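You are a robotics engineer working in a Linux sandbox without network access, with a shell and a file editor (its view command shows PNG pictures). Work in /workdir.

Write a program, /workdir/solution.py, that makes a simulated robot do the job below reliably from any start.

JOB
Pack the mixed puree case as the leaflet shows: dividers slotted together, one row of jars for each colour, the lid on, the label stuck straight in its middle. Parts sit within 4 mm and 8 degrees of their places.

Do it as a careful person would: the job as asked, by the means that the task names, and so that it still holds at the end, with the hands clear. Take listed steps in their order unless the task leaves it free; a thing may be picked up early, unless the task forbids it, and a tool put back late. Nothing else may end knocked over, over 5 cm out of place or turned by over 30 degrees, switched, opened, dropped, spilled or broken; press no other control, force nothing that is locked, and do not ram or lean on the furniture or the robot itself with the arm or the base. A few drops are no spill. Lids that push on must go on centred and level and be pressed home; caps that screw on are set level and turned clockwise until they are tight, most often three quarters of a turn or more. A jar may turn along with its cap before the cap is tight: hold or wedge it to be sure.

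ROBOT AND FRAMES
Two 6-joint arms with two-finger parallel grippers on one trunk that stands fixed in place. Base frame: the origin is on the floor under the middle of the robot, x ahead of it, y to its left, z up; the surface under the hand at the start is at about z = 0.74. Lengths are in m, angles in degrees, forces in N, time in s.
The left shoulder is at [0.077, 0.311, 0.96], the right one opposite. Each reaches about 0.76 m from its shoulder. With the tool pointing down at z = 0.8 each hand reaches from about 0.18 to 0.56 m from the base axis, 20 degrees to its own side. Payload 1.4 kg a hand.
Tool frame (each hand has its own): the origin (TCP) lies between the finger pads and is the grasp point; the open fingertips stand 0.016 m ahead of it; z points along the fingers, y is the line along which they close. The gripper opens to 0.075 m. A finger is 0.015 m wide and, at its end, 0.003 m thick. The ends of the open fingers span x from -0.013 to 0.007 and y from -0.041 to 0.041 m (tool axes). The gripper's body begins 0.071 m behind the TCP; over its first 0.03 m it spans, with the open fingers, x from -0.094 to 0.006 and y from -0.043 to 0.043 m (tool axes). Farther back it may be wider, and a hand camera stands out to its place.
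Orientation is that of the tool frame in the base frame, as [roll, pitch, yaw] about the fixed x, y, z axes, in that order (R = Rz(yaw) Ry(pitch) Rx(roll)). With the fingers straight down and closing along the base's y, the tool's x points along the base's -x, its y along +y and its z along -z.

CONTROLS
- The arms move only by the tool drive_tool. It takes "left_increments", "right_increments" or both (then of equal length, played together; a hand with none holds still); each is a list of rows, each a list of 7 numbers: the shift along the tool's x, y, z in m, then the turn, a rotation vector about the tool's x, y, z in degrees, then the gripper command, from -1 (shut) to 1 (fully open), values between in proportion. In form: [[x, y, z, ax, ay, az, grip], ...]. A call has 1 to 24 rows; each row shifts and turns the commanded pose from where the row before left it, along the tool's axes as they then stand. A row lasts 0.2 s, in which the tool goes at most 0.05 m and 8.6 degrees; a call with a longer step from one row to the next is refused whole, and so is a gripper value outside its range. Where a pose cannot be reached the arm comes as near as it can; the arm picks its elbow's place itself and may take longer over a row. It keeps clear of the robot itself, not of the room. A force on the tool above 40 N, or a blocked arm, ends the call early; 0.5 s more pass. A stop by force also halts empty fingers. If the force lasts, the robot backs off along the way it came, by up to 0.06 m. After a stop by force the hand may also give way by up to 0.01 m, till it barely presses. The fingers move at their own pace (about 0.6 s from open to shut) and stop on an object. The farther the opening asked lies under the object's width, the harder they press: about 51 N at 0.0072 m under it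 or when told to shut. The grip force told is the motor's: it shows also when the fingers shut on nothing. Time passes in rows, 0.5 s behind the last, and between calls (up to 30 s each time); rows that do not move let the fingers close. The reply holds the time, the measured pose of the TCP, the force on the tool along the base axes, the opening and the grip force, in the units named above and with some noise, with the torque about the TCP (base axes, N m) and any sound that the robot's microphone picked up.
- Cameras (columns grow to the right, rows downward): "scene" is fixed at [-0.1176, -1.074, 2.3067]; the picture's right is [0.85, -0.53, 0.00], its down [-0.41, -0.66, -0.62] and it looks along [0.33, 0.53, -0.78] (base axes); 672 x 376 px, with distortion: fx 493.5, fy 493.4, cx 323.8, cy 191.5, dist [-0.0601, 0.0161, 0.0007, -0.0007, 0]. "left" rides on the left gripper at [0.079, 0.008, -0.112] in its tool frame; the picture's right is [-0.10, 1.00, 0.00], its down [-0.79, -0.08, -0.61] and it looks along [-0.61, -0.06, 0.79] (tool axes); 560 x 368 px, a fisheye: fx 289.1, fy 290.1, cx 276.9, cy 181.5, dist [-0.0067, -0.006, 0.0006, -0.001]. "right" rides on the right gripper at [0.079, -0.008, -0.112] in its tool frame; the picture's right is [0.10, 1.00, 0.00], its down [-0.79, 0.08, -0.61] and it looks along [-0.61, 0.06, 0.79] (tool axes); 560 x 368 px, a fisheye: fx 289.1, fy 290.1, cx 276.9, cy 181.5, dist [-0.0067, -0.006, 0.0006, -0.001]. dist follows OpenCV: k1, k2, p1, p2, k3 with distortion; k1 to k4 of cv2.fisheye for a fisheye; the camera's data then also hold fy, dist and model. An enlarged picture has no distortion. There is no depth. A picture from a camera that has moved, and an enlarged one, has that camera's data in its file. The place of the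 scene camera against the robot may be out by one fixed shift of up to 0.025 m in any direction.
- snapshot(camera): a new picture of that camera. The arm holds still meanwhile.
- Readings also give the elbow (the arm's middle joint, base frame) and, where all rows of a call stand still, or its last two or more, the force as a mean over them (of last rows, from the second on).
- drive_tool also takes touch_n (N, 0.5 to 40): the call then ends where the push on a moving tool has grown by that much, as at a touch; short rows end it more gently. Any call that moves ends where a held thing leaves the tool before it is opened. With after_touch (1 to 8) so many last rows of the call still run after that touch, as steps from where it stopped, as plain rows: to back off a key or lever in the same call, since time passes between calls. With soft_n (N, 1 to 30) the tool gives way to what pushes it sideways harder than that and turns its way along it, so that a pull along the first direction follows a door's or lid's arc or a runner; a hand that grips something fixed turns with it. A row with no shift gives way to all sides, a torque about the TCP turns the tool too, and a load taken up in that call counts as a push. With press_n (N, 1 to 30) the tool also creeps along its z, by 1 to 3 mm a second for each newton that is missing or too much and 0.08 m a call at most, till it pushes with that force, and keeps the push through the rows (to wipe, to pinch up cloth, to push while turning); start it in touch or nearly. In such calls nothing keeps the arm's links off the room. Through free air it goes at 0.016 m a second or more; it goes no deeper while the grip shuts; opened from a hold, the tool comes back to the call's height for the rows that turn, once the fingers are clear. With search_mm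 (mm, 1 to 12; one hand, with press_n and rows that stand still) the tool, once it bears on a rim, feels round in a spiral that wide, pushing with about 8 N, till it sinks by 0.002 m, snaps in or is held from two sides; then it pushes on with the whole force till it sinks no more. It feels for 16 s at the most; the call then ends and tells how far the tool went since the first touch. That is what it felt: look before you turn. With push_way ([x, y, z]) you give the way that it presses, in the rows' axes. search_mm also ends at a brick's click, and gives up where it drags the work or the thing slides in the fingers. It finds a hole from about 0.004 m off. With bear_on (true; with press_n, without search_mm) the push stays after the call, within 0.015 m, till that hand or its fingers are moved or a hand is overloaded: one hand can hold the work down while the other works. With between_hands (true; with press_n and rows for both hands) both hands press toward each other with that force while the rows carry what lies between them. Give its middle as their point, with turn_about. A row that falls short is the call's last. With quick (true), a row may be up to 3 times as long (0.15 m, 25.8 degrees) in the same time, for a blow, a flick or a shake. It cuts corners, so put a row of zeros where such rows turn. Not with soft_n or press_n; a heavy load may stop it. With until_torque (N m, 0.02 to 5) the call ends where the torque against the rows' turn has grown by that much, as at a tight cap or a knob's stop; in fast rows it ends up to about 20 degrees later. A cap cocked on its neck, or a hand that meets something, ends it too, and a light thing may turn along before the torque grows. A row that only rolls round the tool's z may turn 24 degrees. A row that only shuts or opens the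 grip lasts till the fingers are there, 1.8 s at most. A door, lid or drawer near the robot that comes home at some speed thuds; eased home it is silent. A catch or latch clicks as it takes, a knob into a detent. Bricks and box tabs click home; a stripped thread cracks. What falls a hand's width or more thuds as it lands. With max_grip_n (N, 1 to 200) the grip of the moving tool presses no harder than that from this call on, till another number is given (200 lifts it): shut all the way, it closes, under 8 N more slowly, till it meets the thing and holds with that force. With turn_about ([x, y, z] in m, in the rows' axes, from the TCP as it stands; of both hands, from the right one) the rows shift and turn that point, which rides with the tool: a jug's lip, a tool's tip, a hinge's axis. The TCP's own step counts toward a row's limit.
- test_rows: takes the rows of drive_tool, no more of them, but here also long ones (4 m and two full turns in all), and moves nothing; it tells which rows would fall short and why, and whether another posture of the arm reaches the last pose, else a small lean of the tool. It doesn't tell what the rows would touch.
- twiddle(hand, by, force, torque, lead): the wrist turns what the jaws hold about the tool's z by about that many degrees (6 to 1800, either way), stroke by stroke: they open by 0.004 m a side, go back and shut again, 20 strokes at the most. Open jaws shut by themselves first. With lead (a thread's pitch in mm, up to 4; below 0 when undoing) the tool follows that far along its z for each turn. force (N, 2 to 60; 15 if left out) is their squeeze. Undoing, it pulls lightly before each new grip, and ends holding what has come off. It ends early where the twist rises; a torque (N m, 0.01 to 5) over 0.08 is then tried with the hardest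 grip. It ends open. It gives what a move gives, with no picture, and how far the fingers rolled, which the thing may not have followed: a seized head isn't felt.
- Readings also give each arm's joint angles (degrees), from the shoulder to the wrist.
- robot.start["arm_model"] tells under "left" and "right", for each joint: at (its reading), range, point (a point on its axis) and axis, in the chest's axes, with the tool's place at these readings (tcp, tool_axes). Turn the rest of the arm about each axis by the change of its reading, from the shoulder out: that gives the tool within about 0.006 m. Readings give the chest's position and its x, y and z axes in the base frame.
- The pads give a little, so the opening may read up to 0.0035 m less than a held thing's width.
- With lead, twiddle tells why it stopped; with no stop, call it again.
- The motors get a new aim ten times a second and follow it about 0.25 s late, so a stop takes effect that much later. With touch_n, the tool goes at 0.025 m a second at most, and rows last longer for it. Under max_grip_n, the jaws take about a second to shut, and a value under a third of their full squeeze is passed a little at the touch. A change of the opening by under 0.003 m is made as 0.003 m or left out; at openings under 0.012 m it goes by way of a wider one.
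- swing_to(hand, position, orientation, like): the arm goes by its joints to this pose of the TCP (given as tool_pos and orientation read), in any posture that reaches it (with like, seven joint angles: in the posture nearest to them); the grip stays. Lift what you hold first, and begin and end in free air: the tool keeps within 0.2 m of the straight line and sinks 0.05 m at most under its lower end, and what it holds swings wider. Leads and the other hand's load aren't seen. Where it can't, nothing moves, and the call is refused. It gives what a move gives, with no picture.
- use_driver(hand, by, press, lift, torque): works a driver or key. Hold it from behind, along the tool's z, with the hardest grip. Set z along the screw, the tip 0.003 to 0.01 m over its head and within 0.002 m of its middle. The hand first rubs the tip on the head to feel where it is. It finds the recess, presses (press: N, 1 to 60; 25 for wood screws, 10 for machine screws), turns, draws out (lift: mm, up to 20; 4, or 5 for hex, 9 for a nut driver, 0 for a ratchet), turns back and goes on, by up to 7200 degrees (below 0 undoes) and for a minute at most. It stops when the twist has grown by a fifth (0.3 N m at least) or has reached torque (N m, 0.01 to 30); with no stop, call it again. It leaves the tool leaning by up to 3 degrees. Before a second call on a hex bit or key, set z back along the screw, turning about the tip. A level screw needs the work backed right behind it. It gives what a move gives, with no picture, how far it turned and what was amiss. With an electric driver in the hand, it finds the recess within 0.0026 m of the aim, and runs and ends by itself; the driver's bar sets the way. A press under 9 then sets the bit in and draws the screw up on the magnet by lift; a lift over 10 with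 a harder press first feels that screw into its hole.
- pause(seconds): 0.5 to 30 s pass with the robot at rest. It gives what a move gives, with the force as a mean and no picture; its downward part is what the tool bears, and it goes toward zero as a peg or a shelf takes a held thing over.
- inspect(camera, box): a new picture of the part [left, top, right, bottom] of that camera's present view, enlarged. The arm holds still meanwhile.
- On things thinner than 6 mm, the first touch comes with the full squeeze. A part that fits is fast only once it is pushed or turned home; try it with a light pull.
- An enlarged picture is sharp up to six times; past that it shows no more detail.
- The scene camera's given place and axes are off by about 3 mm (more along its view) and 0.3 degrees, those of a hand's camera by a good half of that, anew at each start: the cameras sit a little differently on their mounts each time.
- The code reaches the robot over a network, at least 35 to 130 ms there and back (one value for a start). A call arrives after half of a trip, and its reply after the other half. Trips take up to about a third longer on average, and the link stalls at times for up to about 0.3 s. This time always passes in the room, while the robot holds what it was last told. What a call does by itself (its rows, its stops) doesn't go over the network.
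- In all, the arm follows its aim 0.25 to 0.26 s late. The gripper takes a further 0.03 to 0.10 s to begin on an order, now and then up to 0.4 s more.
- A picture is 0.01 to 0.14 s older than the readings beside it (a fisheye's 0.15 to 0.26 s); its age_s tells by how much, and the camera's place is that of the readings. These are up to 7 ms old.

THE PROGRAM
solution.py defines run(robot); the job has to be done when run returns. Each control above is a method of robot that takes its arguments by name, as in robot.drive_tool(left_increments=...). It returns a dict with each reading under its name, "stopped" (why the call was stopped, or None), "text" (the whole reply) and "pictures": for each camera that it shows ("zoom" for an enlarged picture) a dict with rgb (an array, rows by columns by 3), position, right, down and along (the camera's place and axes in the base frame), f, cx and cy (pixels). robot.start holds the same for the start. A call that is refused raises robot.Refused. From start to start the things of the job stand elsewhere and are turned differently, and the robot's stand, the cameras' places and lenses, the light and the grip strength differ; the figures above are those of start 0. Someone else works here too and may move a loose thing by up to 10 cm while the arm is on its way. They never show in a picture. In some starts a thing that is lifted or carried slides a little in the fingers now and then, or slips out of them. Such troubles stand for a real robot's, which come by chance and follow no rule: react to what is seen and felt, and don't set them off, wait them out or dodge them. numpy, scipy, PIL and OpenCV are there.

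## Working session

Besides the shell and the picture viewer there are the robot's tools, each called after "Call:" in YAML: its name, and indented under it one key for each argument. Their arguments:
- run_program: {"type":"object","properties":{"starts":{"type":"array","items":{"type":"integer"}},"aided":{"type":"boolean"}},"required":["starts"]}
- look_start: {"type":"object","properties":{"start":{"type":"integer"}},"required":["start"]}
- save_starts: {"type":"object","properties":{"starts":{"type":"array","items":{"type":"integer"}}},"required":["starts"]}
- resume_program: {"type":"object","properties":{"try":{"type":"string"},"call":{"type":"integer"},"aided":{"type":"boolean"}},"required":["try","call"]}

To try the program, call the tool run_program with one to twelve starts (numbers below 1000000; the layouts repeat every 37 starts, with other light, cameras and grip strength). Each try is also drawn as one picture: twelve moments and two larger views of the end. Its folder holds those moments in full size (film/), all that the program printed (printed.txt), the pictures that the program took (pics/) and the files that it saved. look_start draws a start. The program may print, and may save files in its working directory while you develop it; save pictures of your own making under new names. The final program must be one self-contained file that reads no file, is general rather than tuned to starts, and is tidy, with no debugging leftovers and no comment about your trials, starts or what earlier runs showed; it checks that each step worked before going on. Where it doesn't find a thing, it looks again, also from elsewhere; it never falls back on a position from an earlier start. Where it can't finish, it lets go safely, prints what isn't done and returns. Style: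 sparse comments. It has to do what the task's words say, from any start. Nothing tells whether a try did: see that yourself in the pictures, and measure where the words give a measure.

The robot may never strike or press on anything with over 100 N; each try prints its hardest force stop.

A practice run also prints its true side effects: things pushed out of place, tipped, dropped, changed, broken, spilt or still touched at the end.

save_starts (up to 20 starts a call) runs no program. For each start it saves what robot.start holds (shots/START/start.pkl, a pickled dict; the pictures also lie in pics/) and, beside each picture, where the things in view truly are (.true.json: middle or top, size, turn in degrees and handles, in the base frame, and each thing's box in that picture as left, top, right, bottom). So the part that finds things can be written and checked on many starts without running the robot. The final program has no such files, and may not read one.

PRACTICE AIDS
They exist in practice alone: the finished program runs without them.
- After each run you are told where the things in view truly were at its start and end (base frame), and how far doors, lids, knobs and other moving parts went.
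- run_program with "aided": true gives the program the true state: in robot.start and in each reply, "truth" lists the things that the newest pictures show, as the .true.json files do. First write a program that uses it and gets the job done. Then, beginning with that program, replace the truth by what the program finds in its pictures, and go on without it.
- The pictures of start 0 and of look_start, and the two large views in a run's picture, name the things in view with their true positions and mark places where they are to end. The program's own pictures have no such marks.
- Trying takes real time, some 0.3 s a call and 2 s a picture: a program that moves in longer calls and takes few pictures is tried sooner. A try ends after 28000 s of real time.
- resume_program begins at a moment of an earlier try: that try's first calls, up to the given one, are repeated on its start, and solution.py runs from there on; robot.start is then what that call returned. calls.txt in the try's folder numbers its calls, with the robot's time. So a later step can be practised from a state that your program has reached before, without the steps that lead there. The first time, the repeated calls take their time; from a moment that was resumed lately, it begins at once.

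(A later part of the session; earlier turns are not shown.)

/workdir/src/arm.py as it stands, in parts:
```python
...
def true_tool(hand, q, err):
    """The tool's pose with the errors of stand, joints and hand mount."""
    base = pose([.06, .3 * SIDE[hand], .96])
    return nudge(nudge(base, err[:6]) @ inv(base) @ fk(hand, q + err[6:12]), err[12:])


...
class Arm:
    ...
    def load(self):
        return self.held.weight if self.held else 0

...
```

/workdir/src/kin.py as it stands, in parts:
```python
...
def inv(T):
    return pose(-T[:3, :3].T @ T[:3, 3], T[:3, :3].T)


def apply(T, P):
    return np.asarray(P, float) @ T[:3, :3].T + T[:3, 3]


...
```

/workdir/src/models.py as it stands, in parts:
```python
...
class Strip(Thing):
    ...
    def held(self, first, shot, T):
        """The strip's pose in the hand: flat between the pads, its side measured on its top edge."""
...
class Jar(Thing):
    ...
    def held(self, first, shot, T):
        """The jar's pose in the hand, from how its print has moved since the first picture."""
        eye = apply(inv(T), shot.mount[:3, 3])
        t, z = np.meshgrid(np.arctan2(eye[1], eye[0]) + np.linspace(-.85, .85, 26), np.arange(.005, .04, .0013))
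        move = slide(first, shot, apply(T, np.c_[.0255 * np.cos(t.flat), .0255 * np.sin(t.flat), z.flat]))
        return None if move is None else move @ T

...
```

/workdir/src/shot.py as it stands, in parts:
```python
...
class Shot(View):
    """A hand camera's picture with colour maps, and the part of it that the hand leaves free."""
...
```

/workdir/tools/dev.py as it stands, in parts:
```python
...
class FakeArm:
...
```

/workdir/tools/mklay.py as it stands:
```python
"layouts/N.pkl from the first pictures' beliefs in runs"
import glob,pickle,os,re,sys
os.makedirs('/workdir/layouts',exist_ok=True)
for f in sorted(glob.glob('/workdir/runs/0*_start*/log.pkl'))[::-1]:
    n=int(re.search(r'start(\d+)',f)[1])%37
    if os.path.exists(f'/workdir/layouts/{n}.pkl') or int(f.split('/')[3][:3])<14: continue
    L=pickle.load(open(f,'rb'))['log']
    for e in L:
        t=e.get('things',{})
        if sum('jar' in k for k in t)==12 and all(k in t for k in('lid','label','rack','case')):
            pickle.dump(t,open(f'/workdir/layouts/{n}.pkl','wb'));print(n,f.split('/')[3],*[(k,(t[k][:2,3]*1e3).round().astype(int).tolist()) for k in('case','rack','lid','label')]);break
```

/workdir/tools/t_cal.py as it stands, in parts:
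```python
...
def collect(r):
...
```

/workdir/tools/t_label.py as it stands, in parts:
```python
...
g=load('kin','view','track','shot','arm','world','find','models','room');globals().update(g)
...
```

Call:
run_program:
  starts: [4,12,0,1,2,5,6,7]
  aided: true

```text
start 4: the program ran to its end; ended at 1755 s after 1123 calls; force stops 0; side effects: none; picture: runs/043_start4/film.png
truly, at the start (base frame, m): puree case middle [0.414, -0.052, 0.777], turned 97.0 degrees; long divider strip middle [0.349, -0.312, 0.772], turned -97.0 degrees; long divider strip middle [0.379, -0.316, 0.772], turned -97.0 degrees; short divider strip middle [0.409, -0.32, 0.773], turned -97.0 degrees; short divider strip middle [0.438, -0.324, 0.773], turned -97.0 degrees; short divider strip middle [0.468, -0.328, 0.773], turned -97.0 degrees; puree jar middle [0.407, 0.459, 0.774], turned -136.0 degrees; puree jar middle [0.506, 0.344, 0.774], turned 2.0 degrees; puree jar middle [0.667, 0.195, 0.774], turned 2.0 degrees; puree jar middle [0.578, 0.119, 0.774], turned -80.0 degrees; puree jar middle [0.66, 0.471, 0.774], turned 156.0 degrees; puree jar middle [0.566, 0.224, 0.774], turned 99.0 degrees; puree jar middle [0.461, 0.249, 0.774], turned 79.0 degrees; puree jar middle [0.434, 0.14, 0.774], turned -21.0 degrees; puree jar middle [0.524, 0.423, 0.774], turned -138.0 degrees; puree jar middle [0.339, 0.23, 0.774], turned 123.0 degrees
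truly, at the end (base frame, m): puree case middle [0.494, -0.024, 0.777], turned 103.0 degrees; case lid middle [0.493, -0.026, 0.804], turned -77.0 degrees; case label middle [0.495, -0.023, 0.818], turned -74.0 degrees; strip holder middle [0.41, -0.32, 0.752], turned -97.0 degrees; nozzle cap middle [0.382, 0.715, 0.749], turned -95.0 degrees; nozzle cap middle [0.452, 0.675, 0.749], turned -55.0 degrees; lid rest middle [0.644, -0.351, 0.767], turned -76.0 degrees; nozzle cap middle [0.452, 0.76, 0.749], turned -75.0 degrees

start 12: the program ran to its end; ended at 1461 s after 990 calls; force stops 0; side effects: none; picture: runs/043_start12/film.png
truly, at the start (base frame, m): puree case middle [0.456, -0.092, 0.777], turned -95.0 degrees; long divider strip middle [0.294, -0.389, 0.772], turned -91.0 degrees; long divider strip middle [0.324, -0.39, 0.772], turned -91.0 degrees; short divider strip middle [0.354, -0.39, 0.773], turned -91.0 degrees; short divider strip middle [0.384, -0.39, 0.773], turned -91.0 degrees; short divider strip middle [0.414, -0.391, 0.773], turned -91.0 degrees; puree jar middle [0.302, 0.212, 0.774], turned -59.0 degrees; puree jar middle [0.369, 0.111, 0.774], turned 0.0 degrees; puree jar middle [0.31, -0.202, 0.774], turned 112.0 degrees; puree jar middle [0.487, 0.088, 0.774], turned 74.0 degrees; puree jar middle [0.494, 0.27, 0.774], turned -101.0 degrees; puree jar middle [0.324, 0.303, 0.774], turned 178.0 degrees; puree jar middle [0.314, 0.402, 0.774], turned 62.0 degrees; puree jar middle [0.27, -0.057, 0.774], turned -152.0 degrees; puree jar middle [0.414, 0.441, 0.774], turned -102.0 degrees; puree jar middle [0.633, 0.065, 0.774], turned 88.0 degrees
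truly, at the end (base frame, m): puree case middle [0.459, -0.096, 0.777], turned -72.0 degrees; case lid middle [0.459, -0.097, 0.804], turned -72.0 degrees; case label middle [0.46, -0.095, 0.818], turned -70.0 degrees; strip holder middle [0.355, -0.39, 0.752], turned -91.0 degrees; nozzle cap middle [0.402, 0.66, 0.749], turned -75.0 degrees; lid rest middle [0.542, -0.472, 0.767], turned -89.0 degrees; nozzle cap middle [0.332, 0.7, 0.749], turned -115.0 degrees

start 0: the program ran to its end; ended at 1519 s after 986 calls; force stops 0; side effects: none; picture: runs/043_start0/film.png
truly, at the start (base frame, m): puree case middle [0.484, -0.066, 0.777], turned -89.0 degrees; long divider strip middle [0.332, -0.307, 0.772], turned -94.0 degrees; long divider strip middle [0.362, -0.308, 0.772], turned -94.0 degrees; short divider strip middle [0.391, -0.31, 0.773], turned -94.0 degrees; short divider strip middle [0.421, -0.312, 0.773], turned -94.0 degrees; short divider strip middle [0.451, -0.314, 0.773], turned -94.0 degrees; puree jar middle [0.385, 0.372, 0.774], turned 77.0 degrees; puree jar middle [0.639, 0.192, 0.774], turned -55.0 degrees; puree jar middle [0.348, 0.119, 0.774], turned -125.0 degrees; puree jar middle [0.454, 0.104, 0.774], turned -73.0 degrees; puree jar middle [0.472, 0.402, 0.774], turned -42.0 degrees; puree jar middle [0.552, 0.262, 0.774], turned 167.0 degrees; puree jar middle [0.44, 0.272, 0.774], turned 44.0 degrees; puree jar middle [0.544, 0.172, 0.774], turned -94.0 degrees; puree jar middle [0.581, 0.363, 0.774], turned 158.0 degrees; puree jar middle [0.357, 0.259, 0.774], turned 7.0 degrees
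truly, at the end (base frame, m): puree case middle [0.484, -0.063, 0.777], turned -89.0 degrees; case lid middle [0.483, -0.065, 0.804], turned -89.0 degrees; case label middle [0.486, -0.061, 0.818], turned -87.0 degrees; strip holder middle [0.393, -0.31, 0.752], turned -94.0 degrees; nozzle cap middle [0.382, 0.665, 0.749], turned -95.0 degrees; nozzle cap middle [0.452, 0.625, 0.749], turned -55.0 degrees; nozzle cap middle [0.452, 0.71, 0.749], turned -75.0 degrees; lid rest middle [0.613, -0.413, 0.767], turned -100.0 degrees

start 1: the program ran to its end; ended at 1411 s after 980 calls; force stops 0; side effects: case label is still touched; picture: runs/043_start1/film.png
truly, at the start (base frame, m): puree case middle [0.477, -0.153, 0.777], turned 179.0 degrees; long divider strip middle [0.248, -0.398, 0.772], turned -89.0 degrees; long divider strip middle [0.278, -0.397, 0.772], turned -89.0 degrees; short divider strip middle [0.308, -0.397, 0.773], turned -89.0 degrees; short divider strip middle [0.338, -0.396, 0.773], turned -89.0 degrees; short divider strip middle [0.368, -0.396, 0.773], turned -89.0 degrees; puree jar middle [0.261, 0.265, 0.774], turned 54.0 degrees; puree jar middle [0.39, 0.066, 0.774], turned 88.0 degrees; puree jar middle [0.445, 0.169, 0.774], turned -21.0 degrees; puree jar middle [0.26, -0.019, 0.774], turned 20.0 degrees; puree jar middle [0.415, 0.437, 0.774], turned 136.0 degrees; puree jar middle [0.551, 0.062, 0.774], turned -138.0 degrees; puree jar middle [0.336, 0.167, 0.774], turned 143.0 degrees; puree jar middle [0.299, 0.075, 0.774], turned 122.0 degrees; puree jar middle [0.428, 0.311, 0.774], turned 160.0 degrees; puree jar middle [0.28, 0.402, 0.774], turned 118.0 degrees
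truly, at the end (base frame, m): puree case middle [0.481, -0.071, 0.777], turned 179.0 degrees; case lid middle [0.483, -0.07, 0.804], turned -1.0 degrees; case label middle [0.297, 0.42, 0.952], turned -25.0 degrees; leaflet middle [0.753, -0.008, 0.873], turned -87.0 degrees; nozzle cap middle [0.282, 0.665, 0.749], turned -95.0 degrees; lid rest middle [0.552, -0.398, 0.767], turned -86.0 degrees; nozzle cap middle [0.282, 0.75, 0.749], turned -115.0 degrees; label feeder middle [0.574, 0.286, 0.777], turned -87.0 degrees; strip holder middle [0.312, -0.397, 0.752], turned -89.0 degrees
<run_path>.Trouble: the label is not seen in the middle of the lid

start 2: the program ran to its end; ended at 1626 s after 1108 calls; force stops 0; side effects: none; picture: runs/043_start2/film.png
truly, at the start (base frame, m): puree case middle [0.474, -0.023, 0.777], turned -94.0 degrees; long divider strip middle [0.353, -0.338, 0.772], turned -102.0 degrees; long divider strip middle [0.382, -0.344, 0.772], turned -102.0 degrees; short divider strip middle [0.411, -0.35, 0.773], turned -102.0 degrees; short divider strip middle [0.441, -0.356, 0.773], turned -102.0 degrees; short divider strip middle [0.47, -0.362, 0.773], turned -102.0 degrees; puree jar middle [0.483, 0.519, 0.774], turned -169.0 degrees; puree jar middle [0.416, 0.231, 0.774], turned -89.0 degrees; puree jar middle [0.543, 0.31, 0.774], turned -117.0 degrees; puree jar middle [0.412, 0.437, 0.774], turned -169.0 degrees; puree jar middle [0.655, 0.216, 0.774], turned -61.0 degrees; puree jar middle [0.504, 0.225, 0.774], turned -111.0 degrees; puree jar middle [0.385, 0.151, 0.774], turned 161.0 degrees; puree jar middle [0.534, 0.404, 0.774], turned -42.0 degrees; puree jar middle [0.669, 0.506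, 0.774], turned 80.0 degrees; puree jar middle [0.654, -0.137, 0.774], turned 92.0 degrees
truly, at the end (base frame, m): puree case middle [0.5, -0.019, 0.777], turned -94.0 degrees; case lid middle [0.499, -0.017, 0.804], turned -94.0 degrees; case label middle [0.5, -0.018, 0.818], turned -94.0 degrees; strip holder middle [0.413, -0.35, 0.752], turned -102.0 degrees; nozzle cap middle [0.452, 0.675, 0.749], turned -55.0 degrees; nozzle cap middle [0.382, 0.715, 0.749], turned -95.0 degrees; nozzle cap middle [0.452, 0.76, 0.749], turned -75.0 degrees; lid rest middle [0.647, -0.333, 0.767], turned -97.0 degrees; nozzle cap middle [0.382, 0.8, 0.749], turned -115.0 degrees

start 5: the program ran to its end; ended at 1567 s after 1019 calls; force stops 0; side effects: none; picture: runs/043_start5/film.png
truly, at the start (base frame, m): puree case middle [0.499, -0.073, 0.777], turned -89.0 degrees; long divider strip middle [0.346, -0.315, 0.772], turned -89.0 degrees; long divider strip middle [0.376, -0.315, 0.772], turned -89.0 degrees; short divider strip middle [0.406, -0.314, 0.773], turned -89.0 degrees; short divider strip middle [0.436, -0.314, 0.773], turned -89.0 degrees; short divider strip middle [0.466, -0.313, 0.773], turned -89.0 degrees; puree jar middle [0.65, 0.142, 0.774], turned -42.0 degrees; puree jar middle [0.367, 0.246, 0.774], turned -92.0 degrees; puree jar middle [0.354, -0.092, 0.774], turned 27.0 degrees; puree jar middle [0.359, 0.156, 0.774], turned -15.0 degrees; puree jar middle [0.465, 0.5, 0.774], turned 74.0 degrees; puree jar middle [0.449, 0.117, 0.774], turned 19.0 degrees; puree jar middle [0.678, -0.012, 0.774], turned -152.0 degrees; puree jar middle [0.378, 0.346, 0.774], turned 104.0 degrees; puree jar middle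 [0.481, 0.389, 0.774], turned -68.0 degrees; puree jar middle [0.559, 0.339, 0.774], turned -90.0 degrees
truly, at the end (base frame, m): puree case middle [0.501, -0.073, 0.777], turned -90.0 degrees; case lid middle [0.5, -0.072, 0.804], turned -90.0 degrees; case label middle [0.499, -0.073, 0.818], turned -88.0 degrees; strip holder middle [0.406, -0.314, 0.752], turned -89.0 degrees; nozzle cap middle [0.452, 0.625, 0.749], turned -55.0 degrees; lid rest middle [0.59, -0.41, 0.767], turned -91.0 degrees

start 6: the program ran to its end; ended at 1732 s after 1055 calls; force stops 0; side effects: none; picture: runs/043_start6/film.png
truly, at the start (base frame, m): puree case middle [0.447, -0.078, 0.777], turned -84.0 degrees; long divider strip middle [0.324, -0.343, 0.772], turned -88.0 degrees; long divider strip middle [0.354, -0.342, 0.772], turned -88.0 degrees; short divider strip middle [0.384, -0.341, 0.773], turned -88.0 degrees; short divider strip middle [0.414, -0.34, 0.773], turned -88.0 degrees; short divider strip middle [0.444, -0.338, 0.773], turned -88.0 degrees; puree jar middle [0.414, 0.485, 0.774], turned -48.0 degrees; puree jar middle [0.506, 0.186, 0.774], turned -1.0 degrees; puree jar middle [0.374, 0.313, 0.774], turned 0.0 degrees; puree jar middle [0.61, -0.022, 0.774], turned 65.0 degrees; puree jar middle [0.294, 0.239, 0.774], turned -90.0 degrees; puree jar middle [0.414, 0.206, 0.774], turned 94.0 degrees; puree jar middle [0.625, 0.441, 0.774], turned -172.0 degrees; puree jar middle [0.292, -0.103, 0.774], turned -48.0 degrees; puree jar middle [0.549, 0.388, 0.774], turned -100.0 degrees; puree jar middle [0.312, 0.503, 0.774], turned -26.0 degrees
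truly, at the end (base frame, m): puree case middle [0.481, -0.048, 0.777], turned -77.0 degrees; long divider strip middle [0.508, -0.042, 0.77], turned 103.0 degrees; long divider strip middle [0.454, -0.055, 0.77], turned 103.0 degrees; short divider strip middle [0.494, -0.104, 0.769], turned 13.0 degrees; short divider strip middle [0.481, -0.048, 0.769], turned 12.0 degrees; short divider strip middle [0.468, 0.007, 0.769], turned 13.0 degrees; puree jar middle [0.406, 0.023, 0.778], turned -26.0 degrees; puree jar middle [0.418, -0.032, 0.778], turned 10.0 degrees; puree jar middle [0.433, -0.089, 0.778], turned -8.0 degrees; puree jar middle [0.61, -0.022, 0.774], turned 65.0 degrees; puree jar middle [0.46, 0.036, 0.778], turned -118.0 degrees; puree jar middle [0.475, -0.02, 0.778], turned 70.0 degrees; puree jar middle [0.501, -0.131, 0.778], turned 129.0 degrees; puree jar middle [0.488, -0.075, 0.778], turned -60.0 degrees; puree jar middle [0.528, -0.007, 0.778], turned -134.0 degrees; puree jar middle [0.516, 0.048, 0.778], turned -106.0 degrees
<run_path>.Trouble: the orange jar 4 is not where it was

start 7: the program ran to its end; ended at 1496 s after 973 calls; force stops 0; side effects: none; picture: runs/043_start7/film.png
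truly, at the start (base frame, m): puree case middle [0.356, -0.059, 0.777], turned -176.0 degrees; long divider strip middle [0.263, -0.35, 0.772], turned -79.0 degrees; long divider strip middle [0.293, -0.345, 0.772], turned -79.0 degrees; short divider strip middle [0.322, -0.339, 0.773], turned -79.0 degrees; short divider strip middle [0.352, -0.333, 0.773], turned -79.0 degrees; short divider strip middle [0.381, -0.327, 0.773], turned -79.0 degrees; puree jar middle [0.476, 0.328, 0.774], turned 78.0 degrees; puree jar middle [0.359, 0.449, 0.774], turned -79.0 degrees; puree jar middle [0.307, 0.211, 0.774], turned -81.0 degrees; puree jar middle [0.568, -0.131, 0.774], turned -127.0 degrees; puree jar middle [0.263, 0.385, 0.774], turned 118.0 degrees; puree jar middle [0.317, 0.13, 0.774], turned -134.0 degrees; puree jar middle [0.465, 0.235, 0.774], turned 43.0 degrees; puree jar middle [0.539, 0.063, 0.774], turned 12.0 degrees; puree jar middle [0.455, 0.453, 0.774], turned -152.0 degrees; puree jar middle [0.385, 0.351, 0.774], turned -159.0 degrees
truly, at the end (base frame, m): puree case middle [0.339, -0.046, 0.777], turned -175.0 degrees; long divider strip middle [0.341, -0.074, 0.77], turned 5.0 degrees; long divider strip middle [0.336, -0.017, 0.77], turned 5.0 degrees; short divider strip middle [0.283, -0.05, 0.769], turned 95.0 degrees; short divider strip middle [0.339, -0.045, 0.769], turned 95.0 degrees; short divider strip middle [0.396, -0.041, 0.769], turned 95.0 degrees; puree jar middle [0.476, 0.328, 0.774], turned 78.0 degrees; puree jar middle [0.359, 0.449, 0.774], turned -79.0 degrees; puree jar middle [0.307, 0.211, 0.774], turned -81.0 degrees; puree jar middle [0.568, -0.131, 0.774], turned -127.0 degrees; puree jar middle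 [0.307, -0.051, 0.806], turned 90.0 degrees; puree jar middle [0.425, -0.037, 0.778], turned -170.0 degrees; puree jar middle [0.369, -0.044, 0.778], turned 18.0 degrees; puree jar middle [0.262, 0.386, 0.765], turned 54.0 degrees; puree jar middle [0.306, 0.01, 0.778], turned 123.0 degrees; puree jar middle [0.363, 0.015, 0.778], turned 128.0 degrees
<run_path>.Trouble: a green jar is not to be seen
```

```bash
cd /workdir; (cd tools; python3 mklay.py >/dev/null); for s in 4 12 0 1 2 5 6 7; do echo "== $s"; grep -E " (note|stopped|text|clear) " runs/043_start$s/log.txt | grep -v -E "lid plan|label plan" | cut -c1-150 | head -14;  grep " laid " runs/043_start$s/log.txt | sed -E 's/.*(d\[[^]]*\]) *(\[.*)/\1\2/' | tr -s ' ' | tr '\n' ' '; echo; done
```

```text
== 4
#19/45 note slide left (0.4148 -0.0526 0.7400|[ 0.   0.  96.2]) (0.4582 -0.0525 0.7400|[  0.    0.  104.3]) (0.0111 0.0860 0.0736|[180.  40.  -0.])
#67/425 note trouble there is no way to bring the purple jar 1 to its cell
#81/460 clear orange jar 3 [375. 225. 740.]
#87/483 note slide left (0.4580 -0.0548 0.7400|[  0.    0.  104.2]) (0.4881 -0.0251 0.7400|[  0.   0. 104.]) (-0.0459 0.0860 0.0736|[180.  40.  -0.])
#125/766 note caught orange jar 1 0.04782 [0. 0.]
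#155/962 text ["right hand out of reach, approached as far as the arm can: row 6 (row 6: the arm would meet the robot's body; short by 0.005 m and 0.0
#155/962 stopped right a pose is out of reach
#155/962 note trouble a pose is out of reach
#155/964 text ["right hand out of reach, approached as far as the arm can: row 1 (row 1: the arm would meet the robot's body; short by 0.004 m and 1.0
#155/964 stopped right a pose is out of reach
#155/964 note trouble a pose is out of reach
d[-2. 2.5 1.1][-0.1 0.3 1.4] d[-0.5 2.8 1. ][0.4 0.9 2. ] d[-3.8 2.3 1.9][0.2 1.2 1.6] d[-2.1 1.9 1.6][ 0.2 -0.1 2.7] d[-2.1 1.8 1.5][0.3 0.2 2.6] 
== 12
#19/45 note slide right (0.4566 -0.0919 0.7400|[ 0.   0.  85.3]) (0.4557 -0.0921 0.7400|[  0.    0.  109.4]) (0.0789 0.0860 0.0736|[180.  40. 180.])
#92/612 note caught green jar 2 0.04515 [0. 0.]
d[-1.2 2.2 1. ][0.5 0.5 1. ] d[-1.3 2.2 1. ][0.5 0.5 1.1] d[-1.4 2.1 1. ][0.5 0.6 1. ] d[-1.3 1.9 1.9][0.4 0.2 1.1] d[-1.3 1.9 1.6][ 0.3 -0. 1.1] 
== 0
#29/130 note caught long strip 2 0.005316 0
#29/140 note caught long strip 2 0.003838 0.0025
#29/148 note caught long strip 2 0.003301 -0.0025
#29/155 note caught long strip 2 0.003596 0.005
#87/635 text ["left hand out of reach, approached as far as the arm can: row 1 (row 1: the arm can't take that pose from this posture; short by 0.0 m 
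d[-2.4 3.2 1.6][0.6 0.8 2. ] d[-2.9 2.9 1.4][0.6 0.4 1.8] d[-0.1 2.4 1.2][0.9 1. 1.3] d[-2.3 2.7 1.6][ 0.1 -0. 2.3] d[-2.8 2.6 1.6][0.3 0.2 2. ] 
== 1
#23/71 note caught long strip 1 0.06639 0
#139/902 note trouble the label is not seen in the middle of the lid
#145/915 note trouble the label is not seen in the middle of the lid
#151/928 note trouble the label is not seen in the middle of the lid
#157/941 note trouble the label is not seen in the middle of the lid
#163/954 note trouble the label is not seen in the middle of the lid
#169/967 note trouble the label is not seen in the middle of the lid
#175/980 note trouble the label is not seen in the middle of the lid
#133/887 laid None #135/896 laid None #137/899 laid None #139/902 laid None #141/909 laid None #143/912 laid None #145/915 laid None #147/922 laid None #149/925 laid None #151/928 laid None #153/935 laid None #155/938 laid None #157/941 laid None #159/948 laid None #161/951 laid None #163/954 laid None #165/961 laid None #167/964 laid None #169/967 laid None #171/974 laid None #173/977 laid None #175/980 laid None 
== 2
#23/67 note caught long strip 1 0.06951 0
#29/125 note caught long strip 2 0.06681 0
#47/284 note caught short strip 3 0.02216 0
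#47/290 note caught short strip 3 0.02315 0.0025
#57/371 note caught purple jar 1 0.0464 [ 0. -0.]
#57/386 note caught purple jar 1 0.04405 [0. 0.]
#57/394 note caught purple jar 1 0.04249 [-0. -0.]
#57/405 note caught purple jar 1 0.04293 [ 0. -0.]
#57/414 note caught purple jar 1 0.04321 [-0.  0.]
#57/415 note trouble the purple jar 1 is caught on its way
#64/466 text ['stopped in row 10 (right hand): the held thing left the tool; the commanded pose is now the measured one']
#64/466 note lost purple jar 2 stopped in row 10 (right hand): the held thing left the tool; the commanded pose is now the measured one
#64/466 stopped right the purple jar 2 slipped out
#64/466 note trouble the purple jar 2 slipped out
d[0.6 1.6 0.8][0.5 0.6 0.6] d[0.6 1.8 0.9][0.7 0.6 0.6] d[0.6 2.4 0.9][0.3 0.6 0.4] d[1. 1.1 1.5][0.4 0.3 0.6] d[1.1 1.2 1.4][0.4 0.3 0.6] 
== 5
#60/380 note trouble the purple jar 4 is not between the fingers
#104/667 note caught green jar 4 0.04387 [0. 0.]
#139/886 text ["right hand out of reach, approached as far as the arm can: row 6 (row 6: the arm would meet the robot's body; short by 0.005 m and 0.0
#139/886 stopped right a pose is out of reach
#139/886 note trouble a pose is out of reach
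d[ 1.5 -0.2 0.7][0.7 0.5 1.2] d[ 0.9 -0.8 0.5][0.5 0.3 1.2] d[ 1.4 -1.1 1.3][0.4 0.3 1.4] d[ 1.4 -1.1 1.2][0.4 0.2 1.4] 
== 6
#19/45 note slide right (0.4434 -0.0783 0.7400|[ 0.   0.  95.8]) (0.4733 -0.0477 0.7400|[  0.    0.  103.9]) (-0.0654 0.0860 0.0757|[180.  28. 180.])
#54/302 note trouble the purple jar 2 is not between the fingers
#112/744 note caught orange jar 2 0.04855 [0. 0.]
#124/865 note trouble the orange jar 4 is not where it was
#139/903 note trouble the orange jar 4 is not where it was
#154/941 note trouble the orange jar 4 is not where it was
#169/979 note trouble the orange jar 4 is not where it was
#184/1017 note trouble the orange jar 4 is not where it was
#199/1055 note trouble the orange jar 4 is not where it was

== 7
#77/527 note caught green jar 3 0.04431 [0. 0.]
#77/534 note caught green jar 3 0.0427 [0. 0.]
#77/543 note caught green jar 3 0.04255 [-0. -0.]
#77/552 note caught green jar 3 0.042 [ 0. -0.]
#77/562 note caught green jar 3 0.04169 [-0.  0.]
#77/563 note trouble the green jar 3 is caught on its way
#80/576 text ['stopped in row 5 (left hand): the held thing left the tool; the commanded pose is now the measured one']
#80/576 note lost green jar 3 stopped in row 5 (left hand): the held thing left the tool; the commanded pose is now the measured one
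#80/576 stopped left the green jar 3 slipped out
#80/576 note trouble the green jar 3 slipped out
#103/682 note caught green jar 3 0.09662 [0. 0.]
#103/691 note caught green jar 3 0.09809 [0. 0.]
#103/704 note caught green jar 3 0.09416 [-0. -0.]
#103/716 note caught green jar 3 0.08876 [ 0. -0.]
```

```bash
cd /workdir; awk -F'[#/ ]' '$3>=500 && $3<=582' runs/043_start7/log.txt | grep -v "check" | cut -c1-110 | awk '{printf "%s | ", $0} NR%3==0{print ""}' | sed 's/#[0-9]*\///g' | head -40; cat tools/pics.py; cat src/shot.py | sed -n 60,115p
```

```text
501 on cap [-1.2 -0.1 -0.4] | 502 width 0.0443 | 506 slide [8.5 5.9 1. ] 0.1738 0.5666 | 
508 sink 76.9 [ 0.  -1.6 -0.3] | 509 sink 74.5 [-0.4 -1.1  2.1] | 510 sink 73.0 [-1.1 -1.2 -0.4] | 
511 sink 70.7 [ 0.3 -1.8  1.9] | 512 sink 69.7 [ 1.1 -1.2  1. ] | 513 sink 68.5 [-0.3 -0.2 -1.8] | 
514 sink 64.6 [-0.9  1.4 -1.9] | 515 sink 62.5 [0.1 0.5 0.2] | 517 sink 58.9 [-0.1  0.3  0.5] | 
518 sink 57.4 [-0.1 -0.4 -2. ] | 519 sink 52.3 [-1.1  1.  -0.8] | 520 sink 52.3 [-1.5  0.7 -0.9] | 
521 sink 49.6 [ 0.1 -1.6  1.8] | 522 sink 45.5 [ 0.8 -1.5  1.9] | 523 sink 46.0 [ 0.4 -0.6 -0.5] | 
524 sink 45.0 [-1.2  1.1 -3.5] | 525 sink 44.7 [-1.8  1.2 -5.7] | 526 sink 44.4 [-2.1  1.7 -5.8] | 
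527 sink 44.3 [-2.1  1.6 -5.9] | 527 note caught green jar 3 0.04431 [0. 0.] | 530 sink 45.6 [ 0.1 -1.2  1.3] | 
531 sink 44.7 [-0.2 -0.8 -1.8] | 532 sink 44.2 [-0.5 -0.5 -5.3] | 533 sink 43.3 [-0.4 -0.6 -5.1] | 
534 sink 42.7 [-0.4 -0.1 -5.4] | 534 note caught green jar 3 0.0427 [0. 0.] | 537 sink 44.4 [-2.  -1.9  0.5] | 
538 sink 44.2 [-2.  -1.2  0.1] | 539 sink 43.9 [-2.2 -1.  -3.5] | 540 sink 42.3 [-2.  -0.8 -4.5] | 
541 sink 42.3 [-2.1 -0.6 -6. ] | 542 sink 42.3 [-2.1 -0.6 -6. ] | 543 sink 42.6 [-2.3 -0.3 -6.2] | 
543 note caught green jar 3 0.04255 [-0. -0.] | 546 sink 45.0 [ 1.5 -0.3  0. ] | 547 sink 44.7 [1.  0.1 0.2] | 
548 sink 44.1 [ 0.9  0.2 -3.2] | 549 sink 42.9 [ 0.5  0.  -4.7] | 550 sink 42.2 [ 0.5  0.  -5.3] | 
551 sink 42.1 [ 0.3  0.2 -5.9] | 552 sink 42.0 [-0.1  0.5 -5.9] | 552 note caught green jar 3 0.042 [ 0. -0.] | 
555 sink 44.4 [-3.1  4.5 -0. ] | 556 sink 44.3 [-3.1  4.8  0.1] | 557 sink 42.4 [-2.6  4.  -2. ] | 
558 sink 43.3 [-2.9  4.6 -2.9] | 559 sink 42.0 [-2.7  4.2 -1.6] | 560 sink 41.8 [-2.8  4.3 -5.4] | 
561 sink 41.7 [-2.8  4.3 -5.9] | 562 sink 41.7 [-2.8  4.2 -6. ] | 562 note caught green jar 3 0.04169 [-0.  0.] | 
563 note trouble the green jar 3 is caught on its way | 573 state 10 | 575 slide [ 5.2 -0.6 11. ] -0.2109 0.188 | 
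576 text ['stopped in row 5 (left hand): the held thing left the tool; the commanded pose is now the measu | 576 note lost green jar 3 stopped in row 5 (left hand): the held thing left the tool; the commanded pose i | 576 stopped left the green jar 3 slipped out | 
576 note trouble the green jar 3 slipped out | """pics.py RUN_DIR cols scale k k k  (k = the #index of the log: picture k is the last one taken at #k)"""
from t_label import *
L=pickle.load(open('/workdir/runs/'+sys.argv[1]+'/log.pkl','rb'))['log'];ims=[]
for k in sys.argv[4:]:
    im=np.array(L[int(k)-1]['pic']['rgb']).copy();cv2.putText(im,k,(5,25),0,.9,(255,255,0),2);ims.append(im)
grid(ims,int(sys.argv[2]),scale=float(sys.argv[3]))
        """A map's values at points in the room, and whether each is in sight."""
        uv, seen = self.in_sight(apply(inv(self.camera()), P))
        return sample(img, uv), seen

    def colour(self, name):
        """How much each pixel has a named look, from 0 to 1."""
        if name not in self.looks:
            rg, gb = self.rg, self.gb
            margin = {'purple': lambda: np.minimum(-gb - .2, rg - .08),
                      'green': lambda: np.minimum(gb - .22, -rg - .2),
                      'orange': lambda: np.minimum(rg - .44, gb - .25),
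                      'brown': lambda: np.minimum(np.minimum(rg - .08, .46 - rg), gb - .2),
                      'teal': lambda: np.minimum(-rg - .13, .2 - abs(gb)),
                      'tinted': lambda: np.hypot(rg, gb) - .27,
                      'white': lambda: np.log(self.rgb.min(2) + .08) / 16,
                      'line': lambda: cv2.morphologyEx(self.blue, cv2.MORPH_TOPHAT, np.ones((9, 9))) / 4 - .07}[name]()
            self.looks[name] = np.clip(.5 + margin / .12, 0, 1)
        return self.looks[name]


def true_mount(shots):
    """The camera's pose on the hand, from the outline of the open fingers in some pictures."""
    E = []
    for s in (1, -1):
        for (z0, b0, t0), (z1, b1, t1) in zip(FINGER[:4], FINGER[1:]):
            E.append(edge([.006, s * (.0375 + t0), z0], [.006, s * (.0375 + t1), z1], [0, s, 0], step=.002))
            E.append(edge([b0, s * .0375, z0], [b1, s * .0375, z1], [0, -s, 0], step=.002))
    E = np.concatenate(E)
    E[:, :3] += OUTLINE_SHIFT
    grey = np.median([shot.rgb.mean(2) for shot in shots], 0)
    fit = track(shots[0], inv(shots[0].mount), E, [grey], np.ones_like(grey), np.diag([3, 3, 3, 3, 3, 3]) ** 2 * 1e-6, .15, slack=1.5)
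    LOG('mount', shots[0].hand, fit)
    return inv(fit['T']) if fit and fit['share'] > .7 else shots[0].mount


def slide(before, after, P):
    """How points P of a held thing (tool axes) have slid between the pads from one picture to the next."""
    def texture(shot, blur):
        grey = np.log(shot.rgb.mean(2) + .08)
        return cv2.GaussianBlur(grey, (0, 0), blur) - cv2.GaussianBlur(grey, (0, 0), 3 * blur)

    def values(shot, img, moves):
        Q = np.array([apply(inv(shot.mount) @ pose([x, 0, z], ry(a)), P) for x, z, a in moves])
        v = np.tanh(sample(img, shot.project(Q)) / .1)
        v -= v.mean(1, keepdims=True)
        return v / (np.linalg.norm(v, axis=1, keepdims=True) + 1e-6)
    P = P[before.in_sight(apply(inv(before.mount), P))[1]]
    best, grid = np.zeros(3), np.mgrid[-4:5, -4:5, -4:5].reshape(3, -1).T * [.002, .002, .06]
    for blur, span in ((3, 1), (1.6, .35), (.8, .1)):
        moves = np.r_[[[0, 0, 0]], best + span * grid]
        match = values(after, texture(after, blur), moves) @ values(before, texture(before, blur), moves[:1])[0]
        best = moves[np.argmax(match - .015 * ((moves / [.004, .004, .1]) ** 2).sum(1))]
    LOG('slide', best * [1e3, 1e3, 57.3], match[0], match.max())
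    if match.max() < .3:
        return None
    return pose([best[0], 0, best[1]], ry(best[2])) if match.max() > match[0] + .06 else pose()
```

```bash
cd /workdir/tools; grep -E "direct|slide " ../runs/043_start7/log.txt | cut -c1-150 | head -20; timeout 100 python3 pics.py 043_start7 2 0.9 76 77 79 80
```

```text
#48/274 direct purple jar 3 left 16 (0.0555 0.369 0) (0.958 -1.23 0) [-28.5  57. ]
#52/288 slide [ 0.2 -0.2 -0.3] 0.9421 0.9443
#53/317 direct purple jar 4 left 16 (0.08 0.158 0) (0.978 -1.12 0) [28.5 57. ]
#57/328 slide [ 0.2 -0.2 -0.3] 0.9055 0.9081
#58/357 direct purple jar 1 right 32 (0.639 0.864 0) (1.68 0.852 0) [85.5 57. ]
#62/371 slide [ 0.2  0.  -0.7] 0.9026 0.9076
#63/401 direct purple jar 2 right 40 (1.09 0.469 0) (2.71 2.36 0) [-85.5  57. ]
#67/414 slide [ 0.5 -0.8 -1.2] 0.9246 0.9275
#68/447 direct green jar 2 left 16 (0.0958 -0.164 0) (0.634 -0.678 0) [28.5  0. ]
#72/463 slide [-0.2  0.4 -0. ] 0.9636 0.9646
#73/492 direct green jar 3 left 16 (0.485 -0.116 0) (0.694 -0.601 0) [-28.5   0. ]
#77/506 slide [8.5 5.9 1. ] 0.1738 0.5666
#80/575 slide [ 5.2 -0.6 11. ] -0.2109 0.188
#94/612 direct green jar 1 right 16 (0.0893 1.04 0) (0.605 0.399 0) [85.5  0. ]
#98/630 slide [ 0.2 -0.2 -0.3] 0.926 0.9292
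#99/665 direct green jar 3 left 24 (0.366 -0.47 0) (0.953 -0.777 0) [-28.5   0. ]
#103/678 slide [ 1.1 -1.6 -0.3] 0.7104 0.8691
#106/739 slide [-0.7 -4.2 13.1] 0.06055 0.6039
#109/795 slide [ 6.9  5.3 -6.9] -0.02287 0.1683
#112/881 note slide right (0.3430 -0.0806 0.7400|[0.  0.  6.4]) (0.3274 -0.0505 0.7400|[0.  0.  6.5]) (0.0486 -0.0860 0.0757|[180.  28. 180.])
```

View /tmp/m.png

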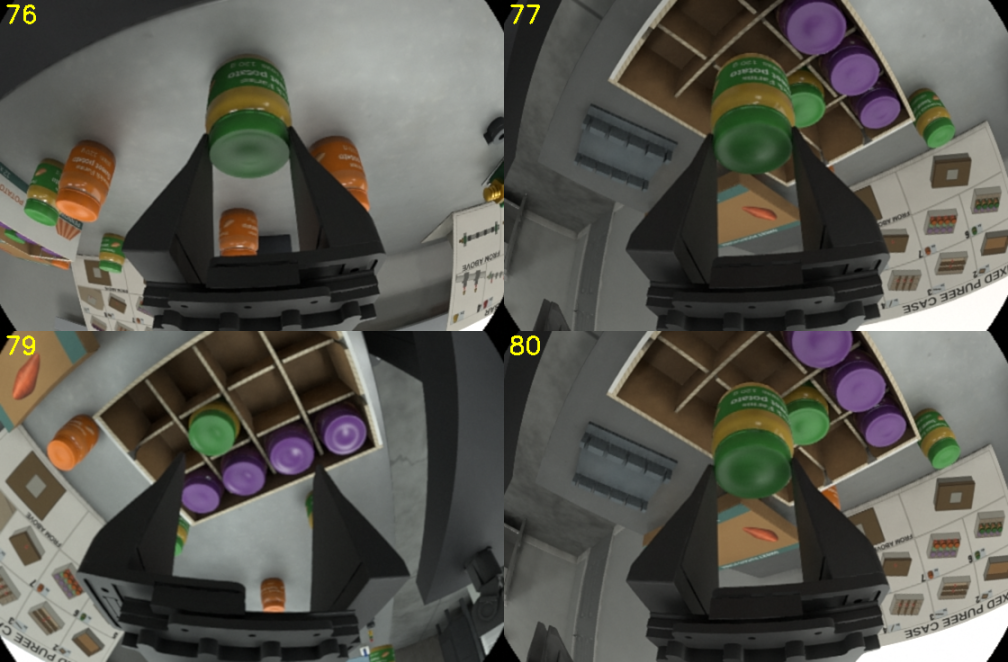

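```bash
cd /workdir/tools; cat t_label.py | head -40; sed -n 1,58p ../src/shot.py; python3 - <<'E'
import pickle
L=pickle.load(open('/workdir/runs/043_start7/log.pkl','rb'))['log']
print([t for t in L[76]['truth']][:1]); print([ (t['name'],t['centre']) for t in L[76]['truth']][6:9])
E
```

```text
from dev import *
g=load('kin','view','track','shot','arm','world','find','models','room');globals().update(g)
class logged:
    def __init__(s,path): s.L=pickle.load(open(path if '/' in path else f'/workdir/runs/{path}/log.pkl','rb'))['log']
    def __len__(s): return len(s.L)
    def __getitem__(s,k):
        if isinstance(k,slice): return (s[i] for i in range(*k.indices(len(s.L))))
        e=s.L[k];a=FakeArm(e['hand'],e['mount']);a.opening=e['opening'];a.q=e['link'].copy();a.err=e['err'][:18]
        if len(e['err'])>18: a.q+=e['err'][18:]*(a.q-[0,.4,1.4,1.,1.57,0])
        t=Shot(e['pic'],a);t.e=e;return t
def top(s,c,z,half=.08,res=.0004):
    x,y=np.meshgrid(np.arange(half,-half,-res),np.arange(half,-half,-res),indexing='ij')
    P=np.stack([x+c[0],y+c[1],0*x+z],-1);v,seen=s.at(s.raw.astype(np.float32),P);return v*(.3+.7*seen[...,None])
if __name__=='__main__':
    ims=[]
    import re
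    for st in (3,0,13):
        S=logged(f'/workdir/runs/015_start{st}/log.pkl')
        c=[float(v) for v in re.search(r'label \S+ \((\S+) (\S+)',open(f'/workdir/runs/015_start{st}/log.txt').read()).groups()]
        print(st,len(S),c)
        ims+=[top(s,c,.815,.08,.0006) for s in S[-4:]]
    grid(ims,4)


def finger_outline(half):
    """Corners of one finger (tool axes) at half an opening."""
    return np.array([[x, half + y, z] for z, back, thick in FINGER for x, y in ((.006, 0), (.006, thick), (back, 0), (back, thick * .6))])


FINGER = [(.016, -.008, .003), (.005, -.016, .005), (-.005, -.022, .0075), (-.015, -.028, .0105),
          (-.03, -.037, .0165), (-.045, -.055, .022), (-.062, -.09, .025)]
OUTLINE_SHIFT = [.0001, -.0004, -.0025]


class Shot(View):
    """A hand camera's picture with colour maps, and the part of it that the hand leaves free."""

    def __init__(self, pic, arm):
        super().__init__(pic)
        self.hand, self.arm, self.link = arm.hand, arm, arm.link()
        self.free = np.ones((self.h, self.w), np.float32)
        for side in (1, -1):
            self.hide(apply(inv(self.mount), finger_outline(arm.opening / 2) * [1, side, 1]), 5)
        self.hide(apply(inv(self.mount), [[x, y, z] for x in (-.094, .006) for y in np.linspace(-.05, .05, 7)
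                                          for z in (-.064, -.11)]), 5)
        if self.model == 'fisheye':
            u, v = np.meshgrid(np.arange(self.w) - self.c[0], np.arange(self.h) - self.c[1])
            self.free[np.hypot(u, v) > 1.02 * self.f[0]] = 0
        rgb = cv2.GaussianBlur(self.raw.astype(np.float32), (0, 0), .6)
        px = rgb[::3, ::3][self.free[::3, ::3] > 0]
        grey = np.full(3, 110, np.float32)
        for limit in (.3, .15):
            n = px / grey
            plain = (np.ptp(n, axis=1) < limit * n.max(1)) & (px.mean(1) > 45) & (px.max(1) < 235)
            if plain.sum() > 50:
                tint = np.median(px[plain] / px[plain].mean(1, keepdims=True), axis=0)
                grey = 110 * tint
        self.rgb = rgb / grey
        log = np.log(self.rgb + .08)
        self.rg, self.gb = log[..., 0] - log[..., 1], log[..., 1] - log[..., 2]
        self.blue = np.ascontiguousarray(self.rgb[..., 2])
        self.looks = {}

    @property
    def mount(self):
        return self.arm.mount

    def hide(self, P, margin):
        hull = cv2.convexHull(np.clip(self.project(P), -2000, 2000).astype(np.int32))
        cv2.fillPoly(self.free, [hull], 0)
        cv2.polylines(self.free, [hull], True, 0, 2 * margin)

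    def camera(self):
        return true_tool(self.hand, self.link, self.arm.err) @ self.mount

    def in_sight(self, Q):
        uv = self.project(Q)
        inside = (Q[..., 2] > .01) & (uv > 0).all(-1) & (uv < [self.w - 1, self.h - 1]).all(-1)
        return uv, inside & (sample(self.free, uv) > .99)

[{'name': 'puree case', 'centre': [0.357, -0.061, 0.777], 'size': [0.241, 0.176, 0.075], 'yaw': -176.0, 'tilt': 0, 'foot_top_z': [0.74, 0.815]}]
[('puree jar', [0.476, 0.328, 0.774]), ('puree jar', [0.359, 0.449, 0.774]), ('puree jar', [0.307, 0.211, 0.774])]
```

```bash
cd /workdir/tools; cat > mkpairs.py <<'E'
"pairs.pkl: (first, later) pictures of held jars with the truth"
from t_label import *
import glob,gc
out=pickle.load(open('/workdir/pairs.pkl','rb')) if os.path.exists('/workdir/pairs.pkl') else []
have={p['run'] for p in out}
for f in sorted(glob.glob('/workdir/runs/0[4-9]*_start*/log.pkl')):
    run=f.split('/')[3]
    if run in have: continue
    L=pickle.load(open(f,'rb'))['log'];first={};T0={}
    for k,e in enumerate(L[:-1]):
        h=e['hand'];held=e['held'].get(h)
        if not held: first[h]=e;T0[h]=None;continue
        if 'jar' not in held[0] or not e['truth'] or h not in first: continue
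        if T0[h] is None: T0[h]=e['in_hand']
        n=L[k+1];err=n['err'] if n['hand']==h else e['err']
        tool=true_tool(h,e['link'],err);c=[t for t in e['truth'] if t['name']=='puree case']
        js=[t for t in e['truth'] if t['name']=='puree jar'];P=apply(held[1],[0,0,.034])
        if not js: continue
        j=min(js,key=lambda t:np.linalg.norm(t['centre']-P))
        off=np.r_[n['things']['case'][:2,3]-c[0]['centre'][:2],0] if c and n['hand']==h else np.full(3,np.nan)
        slim=lambda e:{k:e[k] for k in('hand','mount','opening','link','err','pic')}
        out.append(dict(run=run,k=k+1,name=held[0],first=slim(first[h]),later=slim(e),T=T0[h],tool=tool,centre=apply(inv(tool),j['centre']+off),tilt=j['tilt']))
    del L;gc.collect()
pickle.dump(out,open('/workdir/pairs.pkl','wb'));print(len(out))
E
cat > t_slide.py <<'E'
from t_label import *
P=pickle.load(open('/workdir/pairs.pkl','rb'))
def shot(e):
    a=FakeArm(e['hand'],e['mount']);a.opening=e['opening'];a.q=e['link'].copy();a.err=e['err'][:18];return Shot(e['pic'],a)
notes=[];g['LOG']=lambda *a:notes.append(a)
if __name__=='__main__':
  rest=[]
  for i,p in enumerate(P):
    if sys.argv[1:] and str(i) not in sys.argv[1:]: continue
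    jar=Jar(p['name'].split()[0],0);T=jar.held(shot(p['first']),shot(p['later']),p['T'])
    c0=apply(p['T'],[0,0,.034]);true=(p['centre']-c0)*1e3;est=(apply(T,[0,0,.034])-c0)*1e3 if T is not None else np.full(3,np.nan)
    tilt=np.degrees(np.arccos((p['tool']@T)[2,2])) if T is not None else np.nan
    if np.linalg.norm(est)>1.2 or np.linalg.norm(true[[0,2]])>3 or T is None or p['tilt']>3 or sys.argv[1:]:
        print(i,p['run'][:3]+p['run'][9:],p['k'],p['name'][0],'true',true,'est',est,'tilt',p['tilt'],'%.0f'%tilt,*[np.round(x,2) for x in notes[-1][1:]])
    else: rest.append(true)
  print(len(rest),np.nanmean(rest,0),np.nanstd(rest,0))
E
timeout 300 python3 mkpairs.py; OMP_NUM_THREADS=1 timeout 500 python3 t_slide.py
```

```text
Traceback (most recent call last):
  File "/workdir/tools/mkpairs.py", line 4, in <module>
    out=pickle.load(open('/workdir/pairs.pkl','rb')) if os.path.exists('/workdir/pairs.pkl') else []
                                                        ^^
NameError: name 'os' is not defined. Did you forget to import 'os'?
Traceback (most recent call last):
  File "/workdir/tools/t_slide.py", line 2, in <module>
    P=pickle.load(open('/workdir/pairs.pkl','rb'))
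                  ~~~~^^^^^^^^^^^^^^^^^^^^^^^^^^^
FileNotFoundError: [Errno 2] No such file or directory: '/workdir/pairs.pkl'
```

```bash
cd /workdir/tools; sed -i 's/import glob,gc/import glob,gc,os/' mkpairs.py; timeout 300 python3 mkpairs.py; OMP_NUM_THREADS=1 timeout 500 python3 t_slide.py | tr -s ' '
```

```text
139
0 04012 56 p true [ 96.351 129.616 52.208] est [0. 0. 0.] tilt 0 1 [ 0.2 -0.2 -0.34] 0.96 0.96
1 04012 61 p true [-19.562 192.273 103.835] est [0. 0. 0.] tilt 0 0 [0. 0. 0.] 0.8 0.8
7 04012 91 g true [ 4.498 -0.183 -2.677] est [0. 0. 0.] tilt 0 0 [0. 0. 0.] 0.97 0.97
12 0403 22 p true [ 51.318 -86.89 75.851] est [0. 0. 0.] tilt 0 1 [0. 0. 0.] 0.99 0.99
14 0403 66 p true [-104.604 118.42 120.8 ] est [0. 0. 0.] tilt 0 1 [ 0.4 -0.2 -0.69] 0.89 0.9
17 0403 81 p true [-25.649 -26.62 98.73 ] est [0. 0. 0.] tilt 0 1 [ 0.4 0.2 -1.03] 0.9 0.91
30 0409 57 p true [ 48.934 -55.682 76.071] est [0. 0. 0.] tilt 0 0 [ 0.2 -0.2 -0.34] 0.94 0.94
32 0409 67 p true [58.696 46.433 78.187] est [0. 0. 0.] tilt 0 0 [ 0.6 -0.8 -0.69] 0.87 0.88
38 0409 97 o true [-0.458 -1.262 3.747] est [0. 0. 0.] tilt 1 1 [ 0.4 -0.8 -1.03] 0.88 0.89
41 0430 52 p true [ 32.782 212.568 84.179] est [0. 0. 0.] tilt 0 0 [0. 0. 0.] 0.91 0.91
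44 0430 67 p true [ 48.485 -22.424 86.71 ] est [0. 0. 0.] tilt 0 1 [0. 0. 0.] 0.96 0.96
54 0431 57 p true [ 55.298 -51.897 67.478] est [0. 0. 0.] tilt 0 1 [ 0.2 0.4 -1.03] 0.81 0.83
57 0431 73 g true [ 2.95 -0.771 -1.072] est [0. 0. 0.] tilt 0 0 [-0.1 0.4 -0.17] 0.97 0.97
62 0431 98 o true [-0.26 0.145 0.272] est [nan nan nan] tilt 0 nan [0. 0. 0.] 0.24 0.24
65 04312 56 p true [ 96.423 131.07 51.43 ] est [0. 0. 0.] tilt 0 0 [ 0. 0.6 -0.52] 0.88 0.89
66 04312 61 p true [-14.855 193.625 101.876] est [0. 0. 0.] tilt 0 0 [0. 0. 0.] 0.85 0.85
72 04312 92 g true [ 4.777 -0.678 -2.267] est [0. 0. 0.] tilt 1 1 [0. 0. 0.] 0.97 0.97
79 0432 60 p true [79.685 52.74 45.168] est [ 0.949 0. -0.851] tilt 0 2 [-0.4 -0.3 2.23] 0.8 0.94
91 0434 61 p true [81.806 44.026 42.017] est [0. 0. 0.] tilt 0 1 [ 0. 0.1 -0.17] 0.93 0.94
94 0434 94 p true [ 37.556 47.648 124.726] est [0. 0. 0.] tilt 0 1 [0. 0. 0.] 0.95 0.95
103 0434 140 o true [-0.858 -0.585 3.385] est [0. 0. 0.] tilt 1 1 [ 0.2 -0.2 -0.86] 0.92 0.92
105 0435 57 p true [90.598 44.529 35.299] est [0. 0. 0.] tilt 0 1 [ 0. 0.1 -0.17] 0.9 0.9
106 0435 78 p true [ 3.556 -33.052 100.725] est [0. 0. 0.] tilt 0 0 [ 0. 0.6 -0.52] 0.89 0.89
117 0436 77 p true [81.611 44.215 44.415] est [0. 0. 0.] tilt 0 1 [ 0.4 -0.6 -1.03] 0.87 0.87
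119 0436 87 p true [111.731 82.141 30.526] est [0. 0. 0.] tilt 0 1 [ 0.2 -0.4 -0.34] 0.96 0.96
129 0437 62 p true [72.597 41.437 53.818] est [0. 0. 0.] tilt 0 1 [ 0.2 0. -0.69] 0.9 0.91
130 0437 67 p true [ 77.624 -49.444 40.967] est [0. 0. 0.] tilt 0 1 [ 0.5 -0.8 -1.2] 0.92 0.93
132 0437 77 g true [nan nan nan] est [9.171 0. 5.806] tilt 2 1 [8.5 5.9 1.03] 0.17 0.57
133 0437 80 g true [nan nan nan] est [nan nan nan] tilt 5 nan [ 5.2 -0.6 11. ] -0.21 0.19
135 0437 103 g true [nan nan nan] est [ 0.877 0. -1.544] tilt 3 3 [ 1.1 -1.6 -0.34] 0.71 0.87
136 0437 106 g true [nan nan nan] est [ 7.457 0. -7.295] tilt 17 12 [-0.7 -4.2 13.06] 0.06 0.6
137 0437 109 g true [nan nan nan] est [nan nan nan] tilt 15 nan [ 6.9 5.3 -6.88] -0.02 0.17
138 0437 116 g true [ 18.826 -4.843 -38.346] est [nan nan nan] tilt 79 nan [ 0. -1.3 3.78] 0.04 0.15
106 [-0.116 -0.349 0.739] [0.809 0.686 0.863]
```

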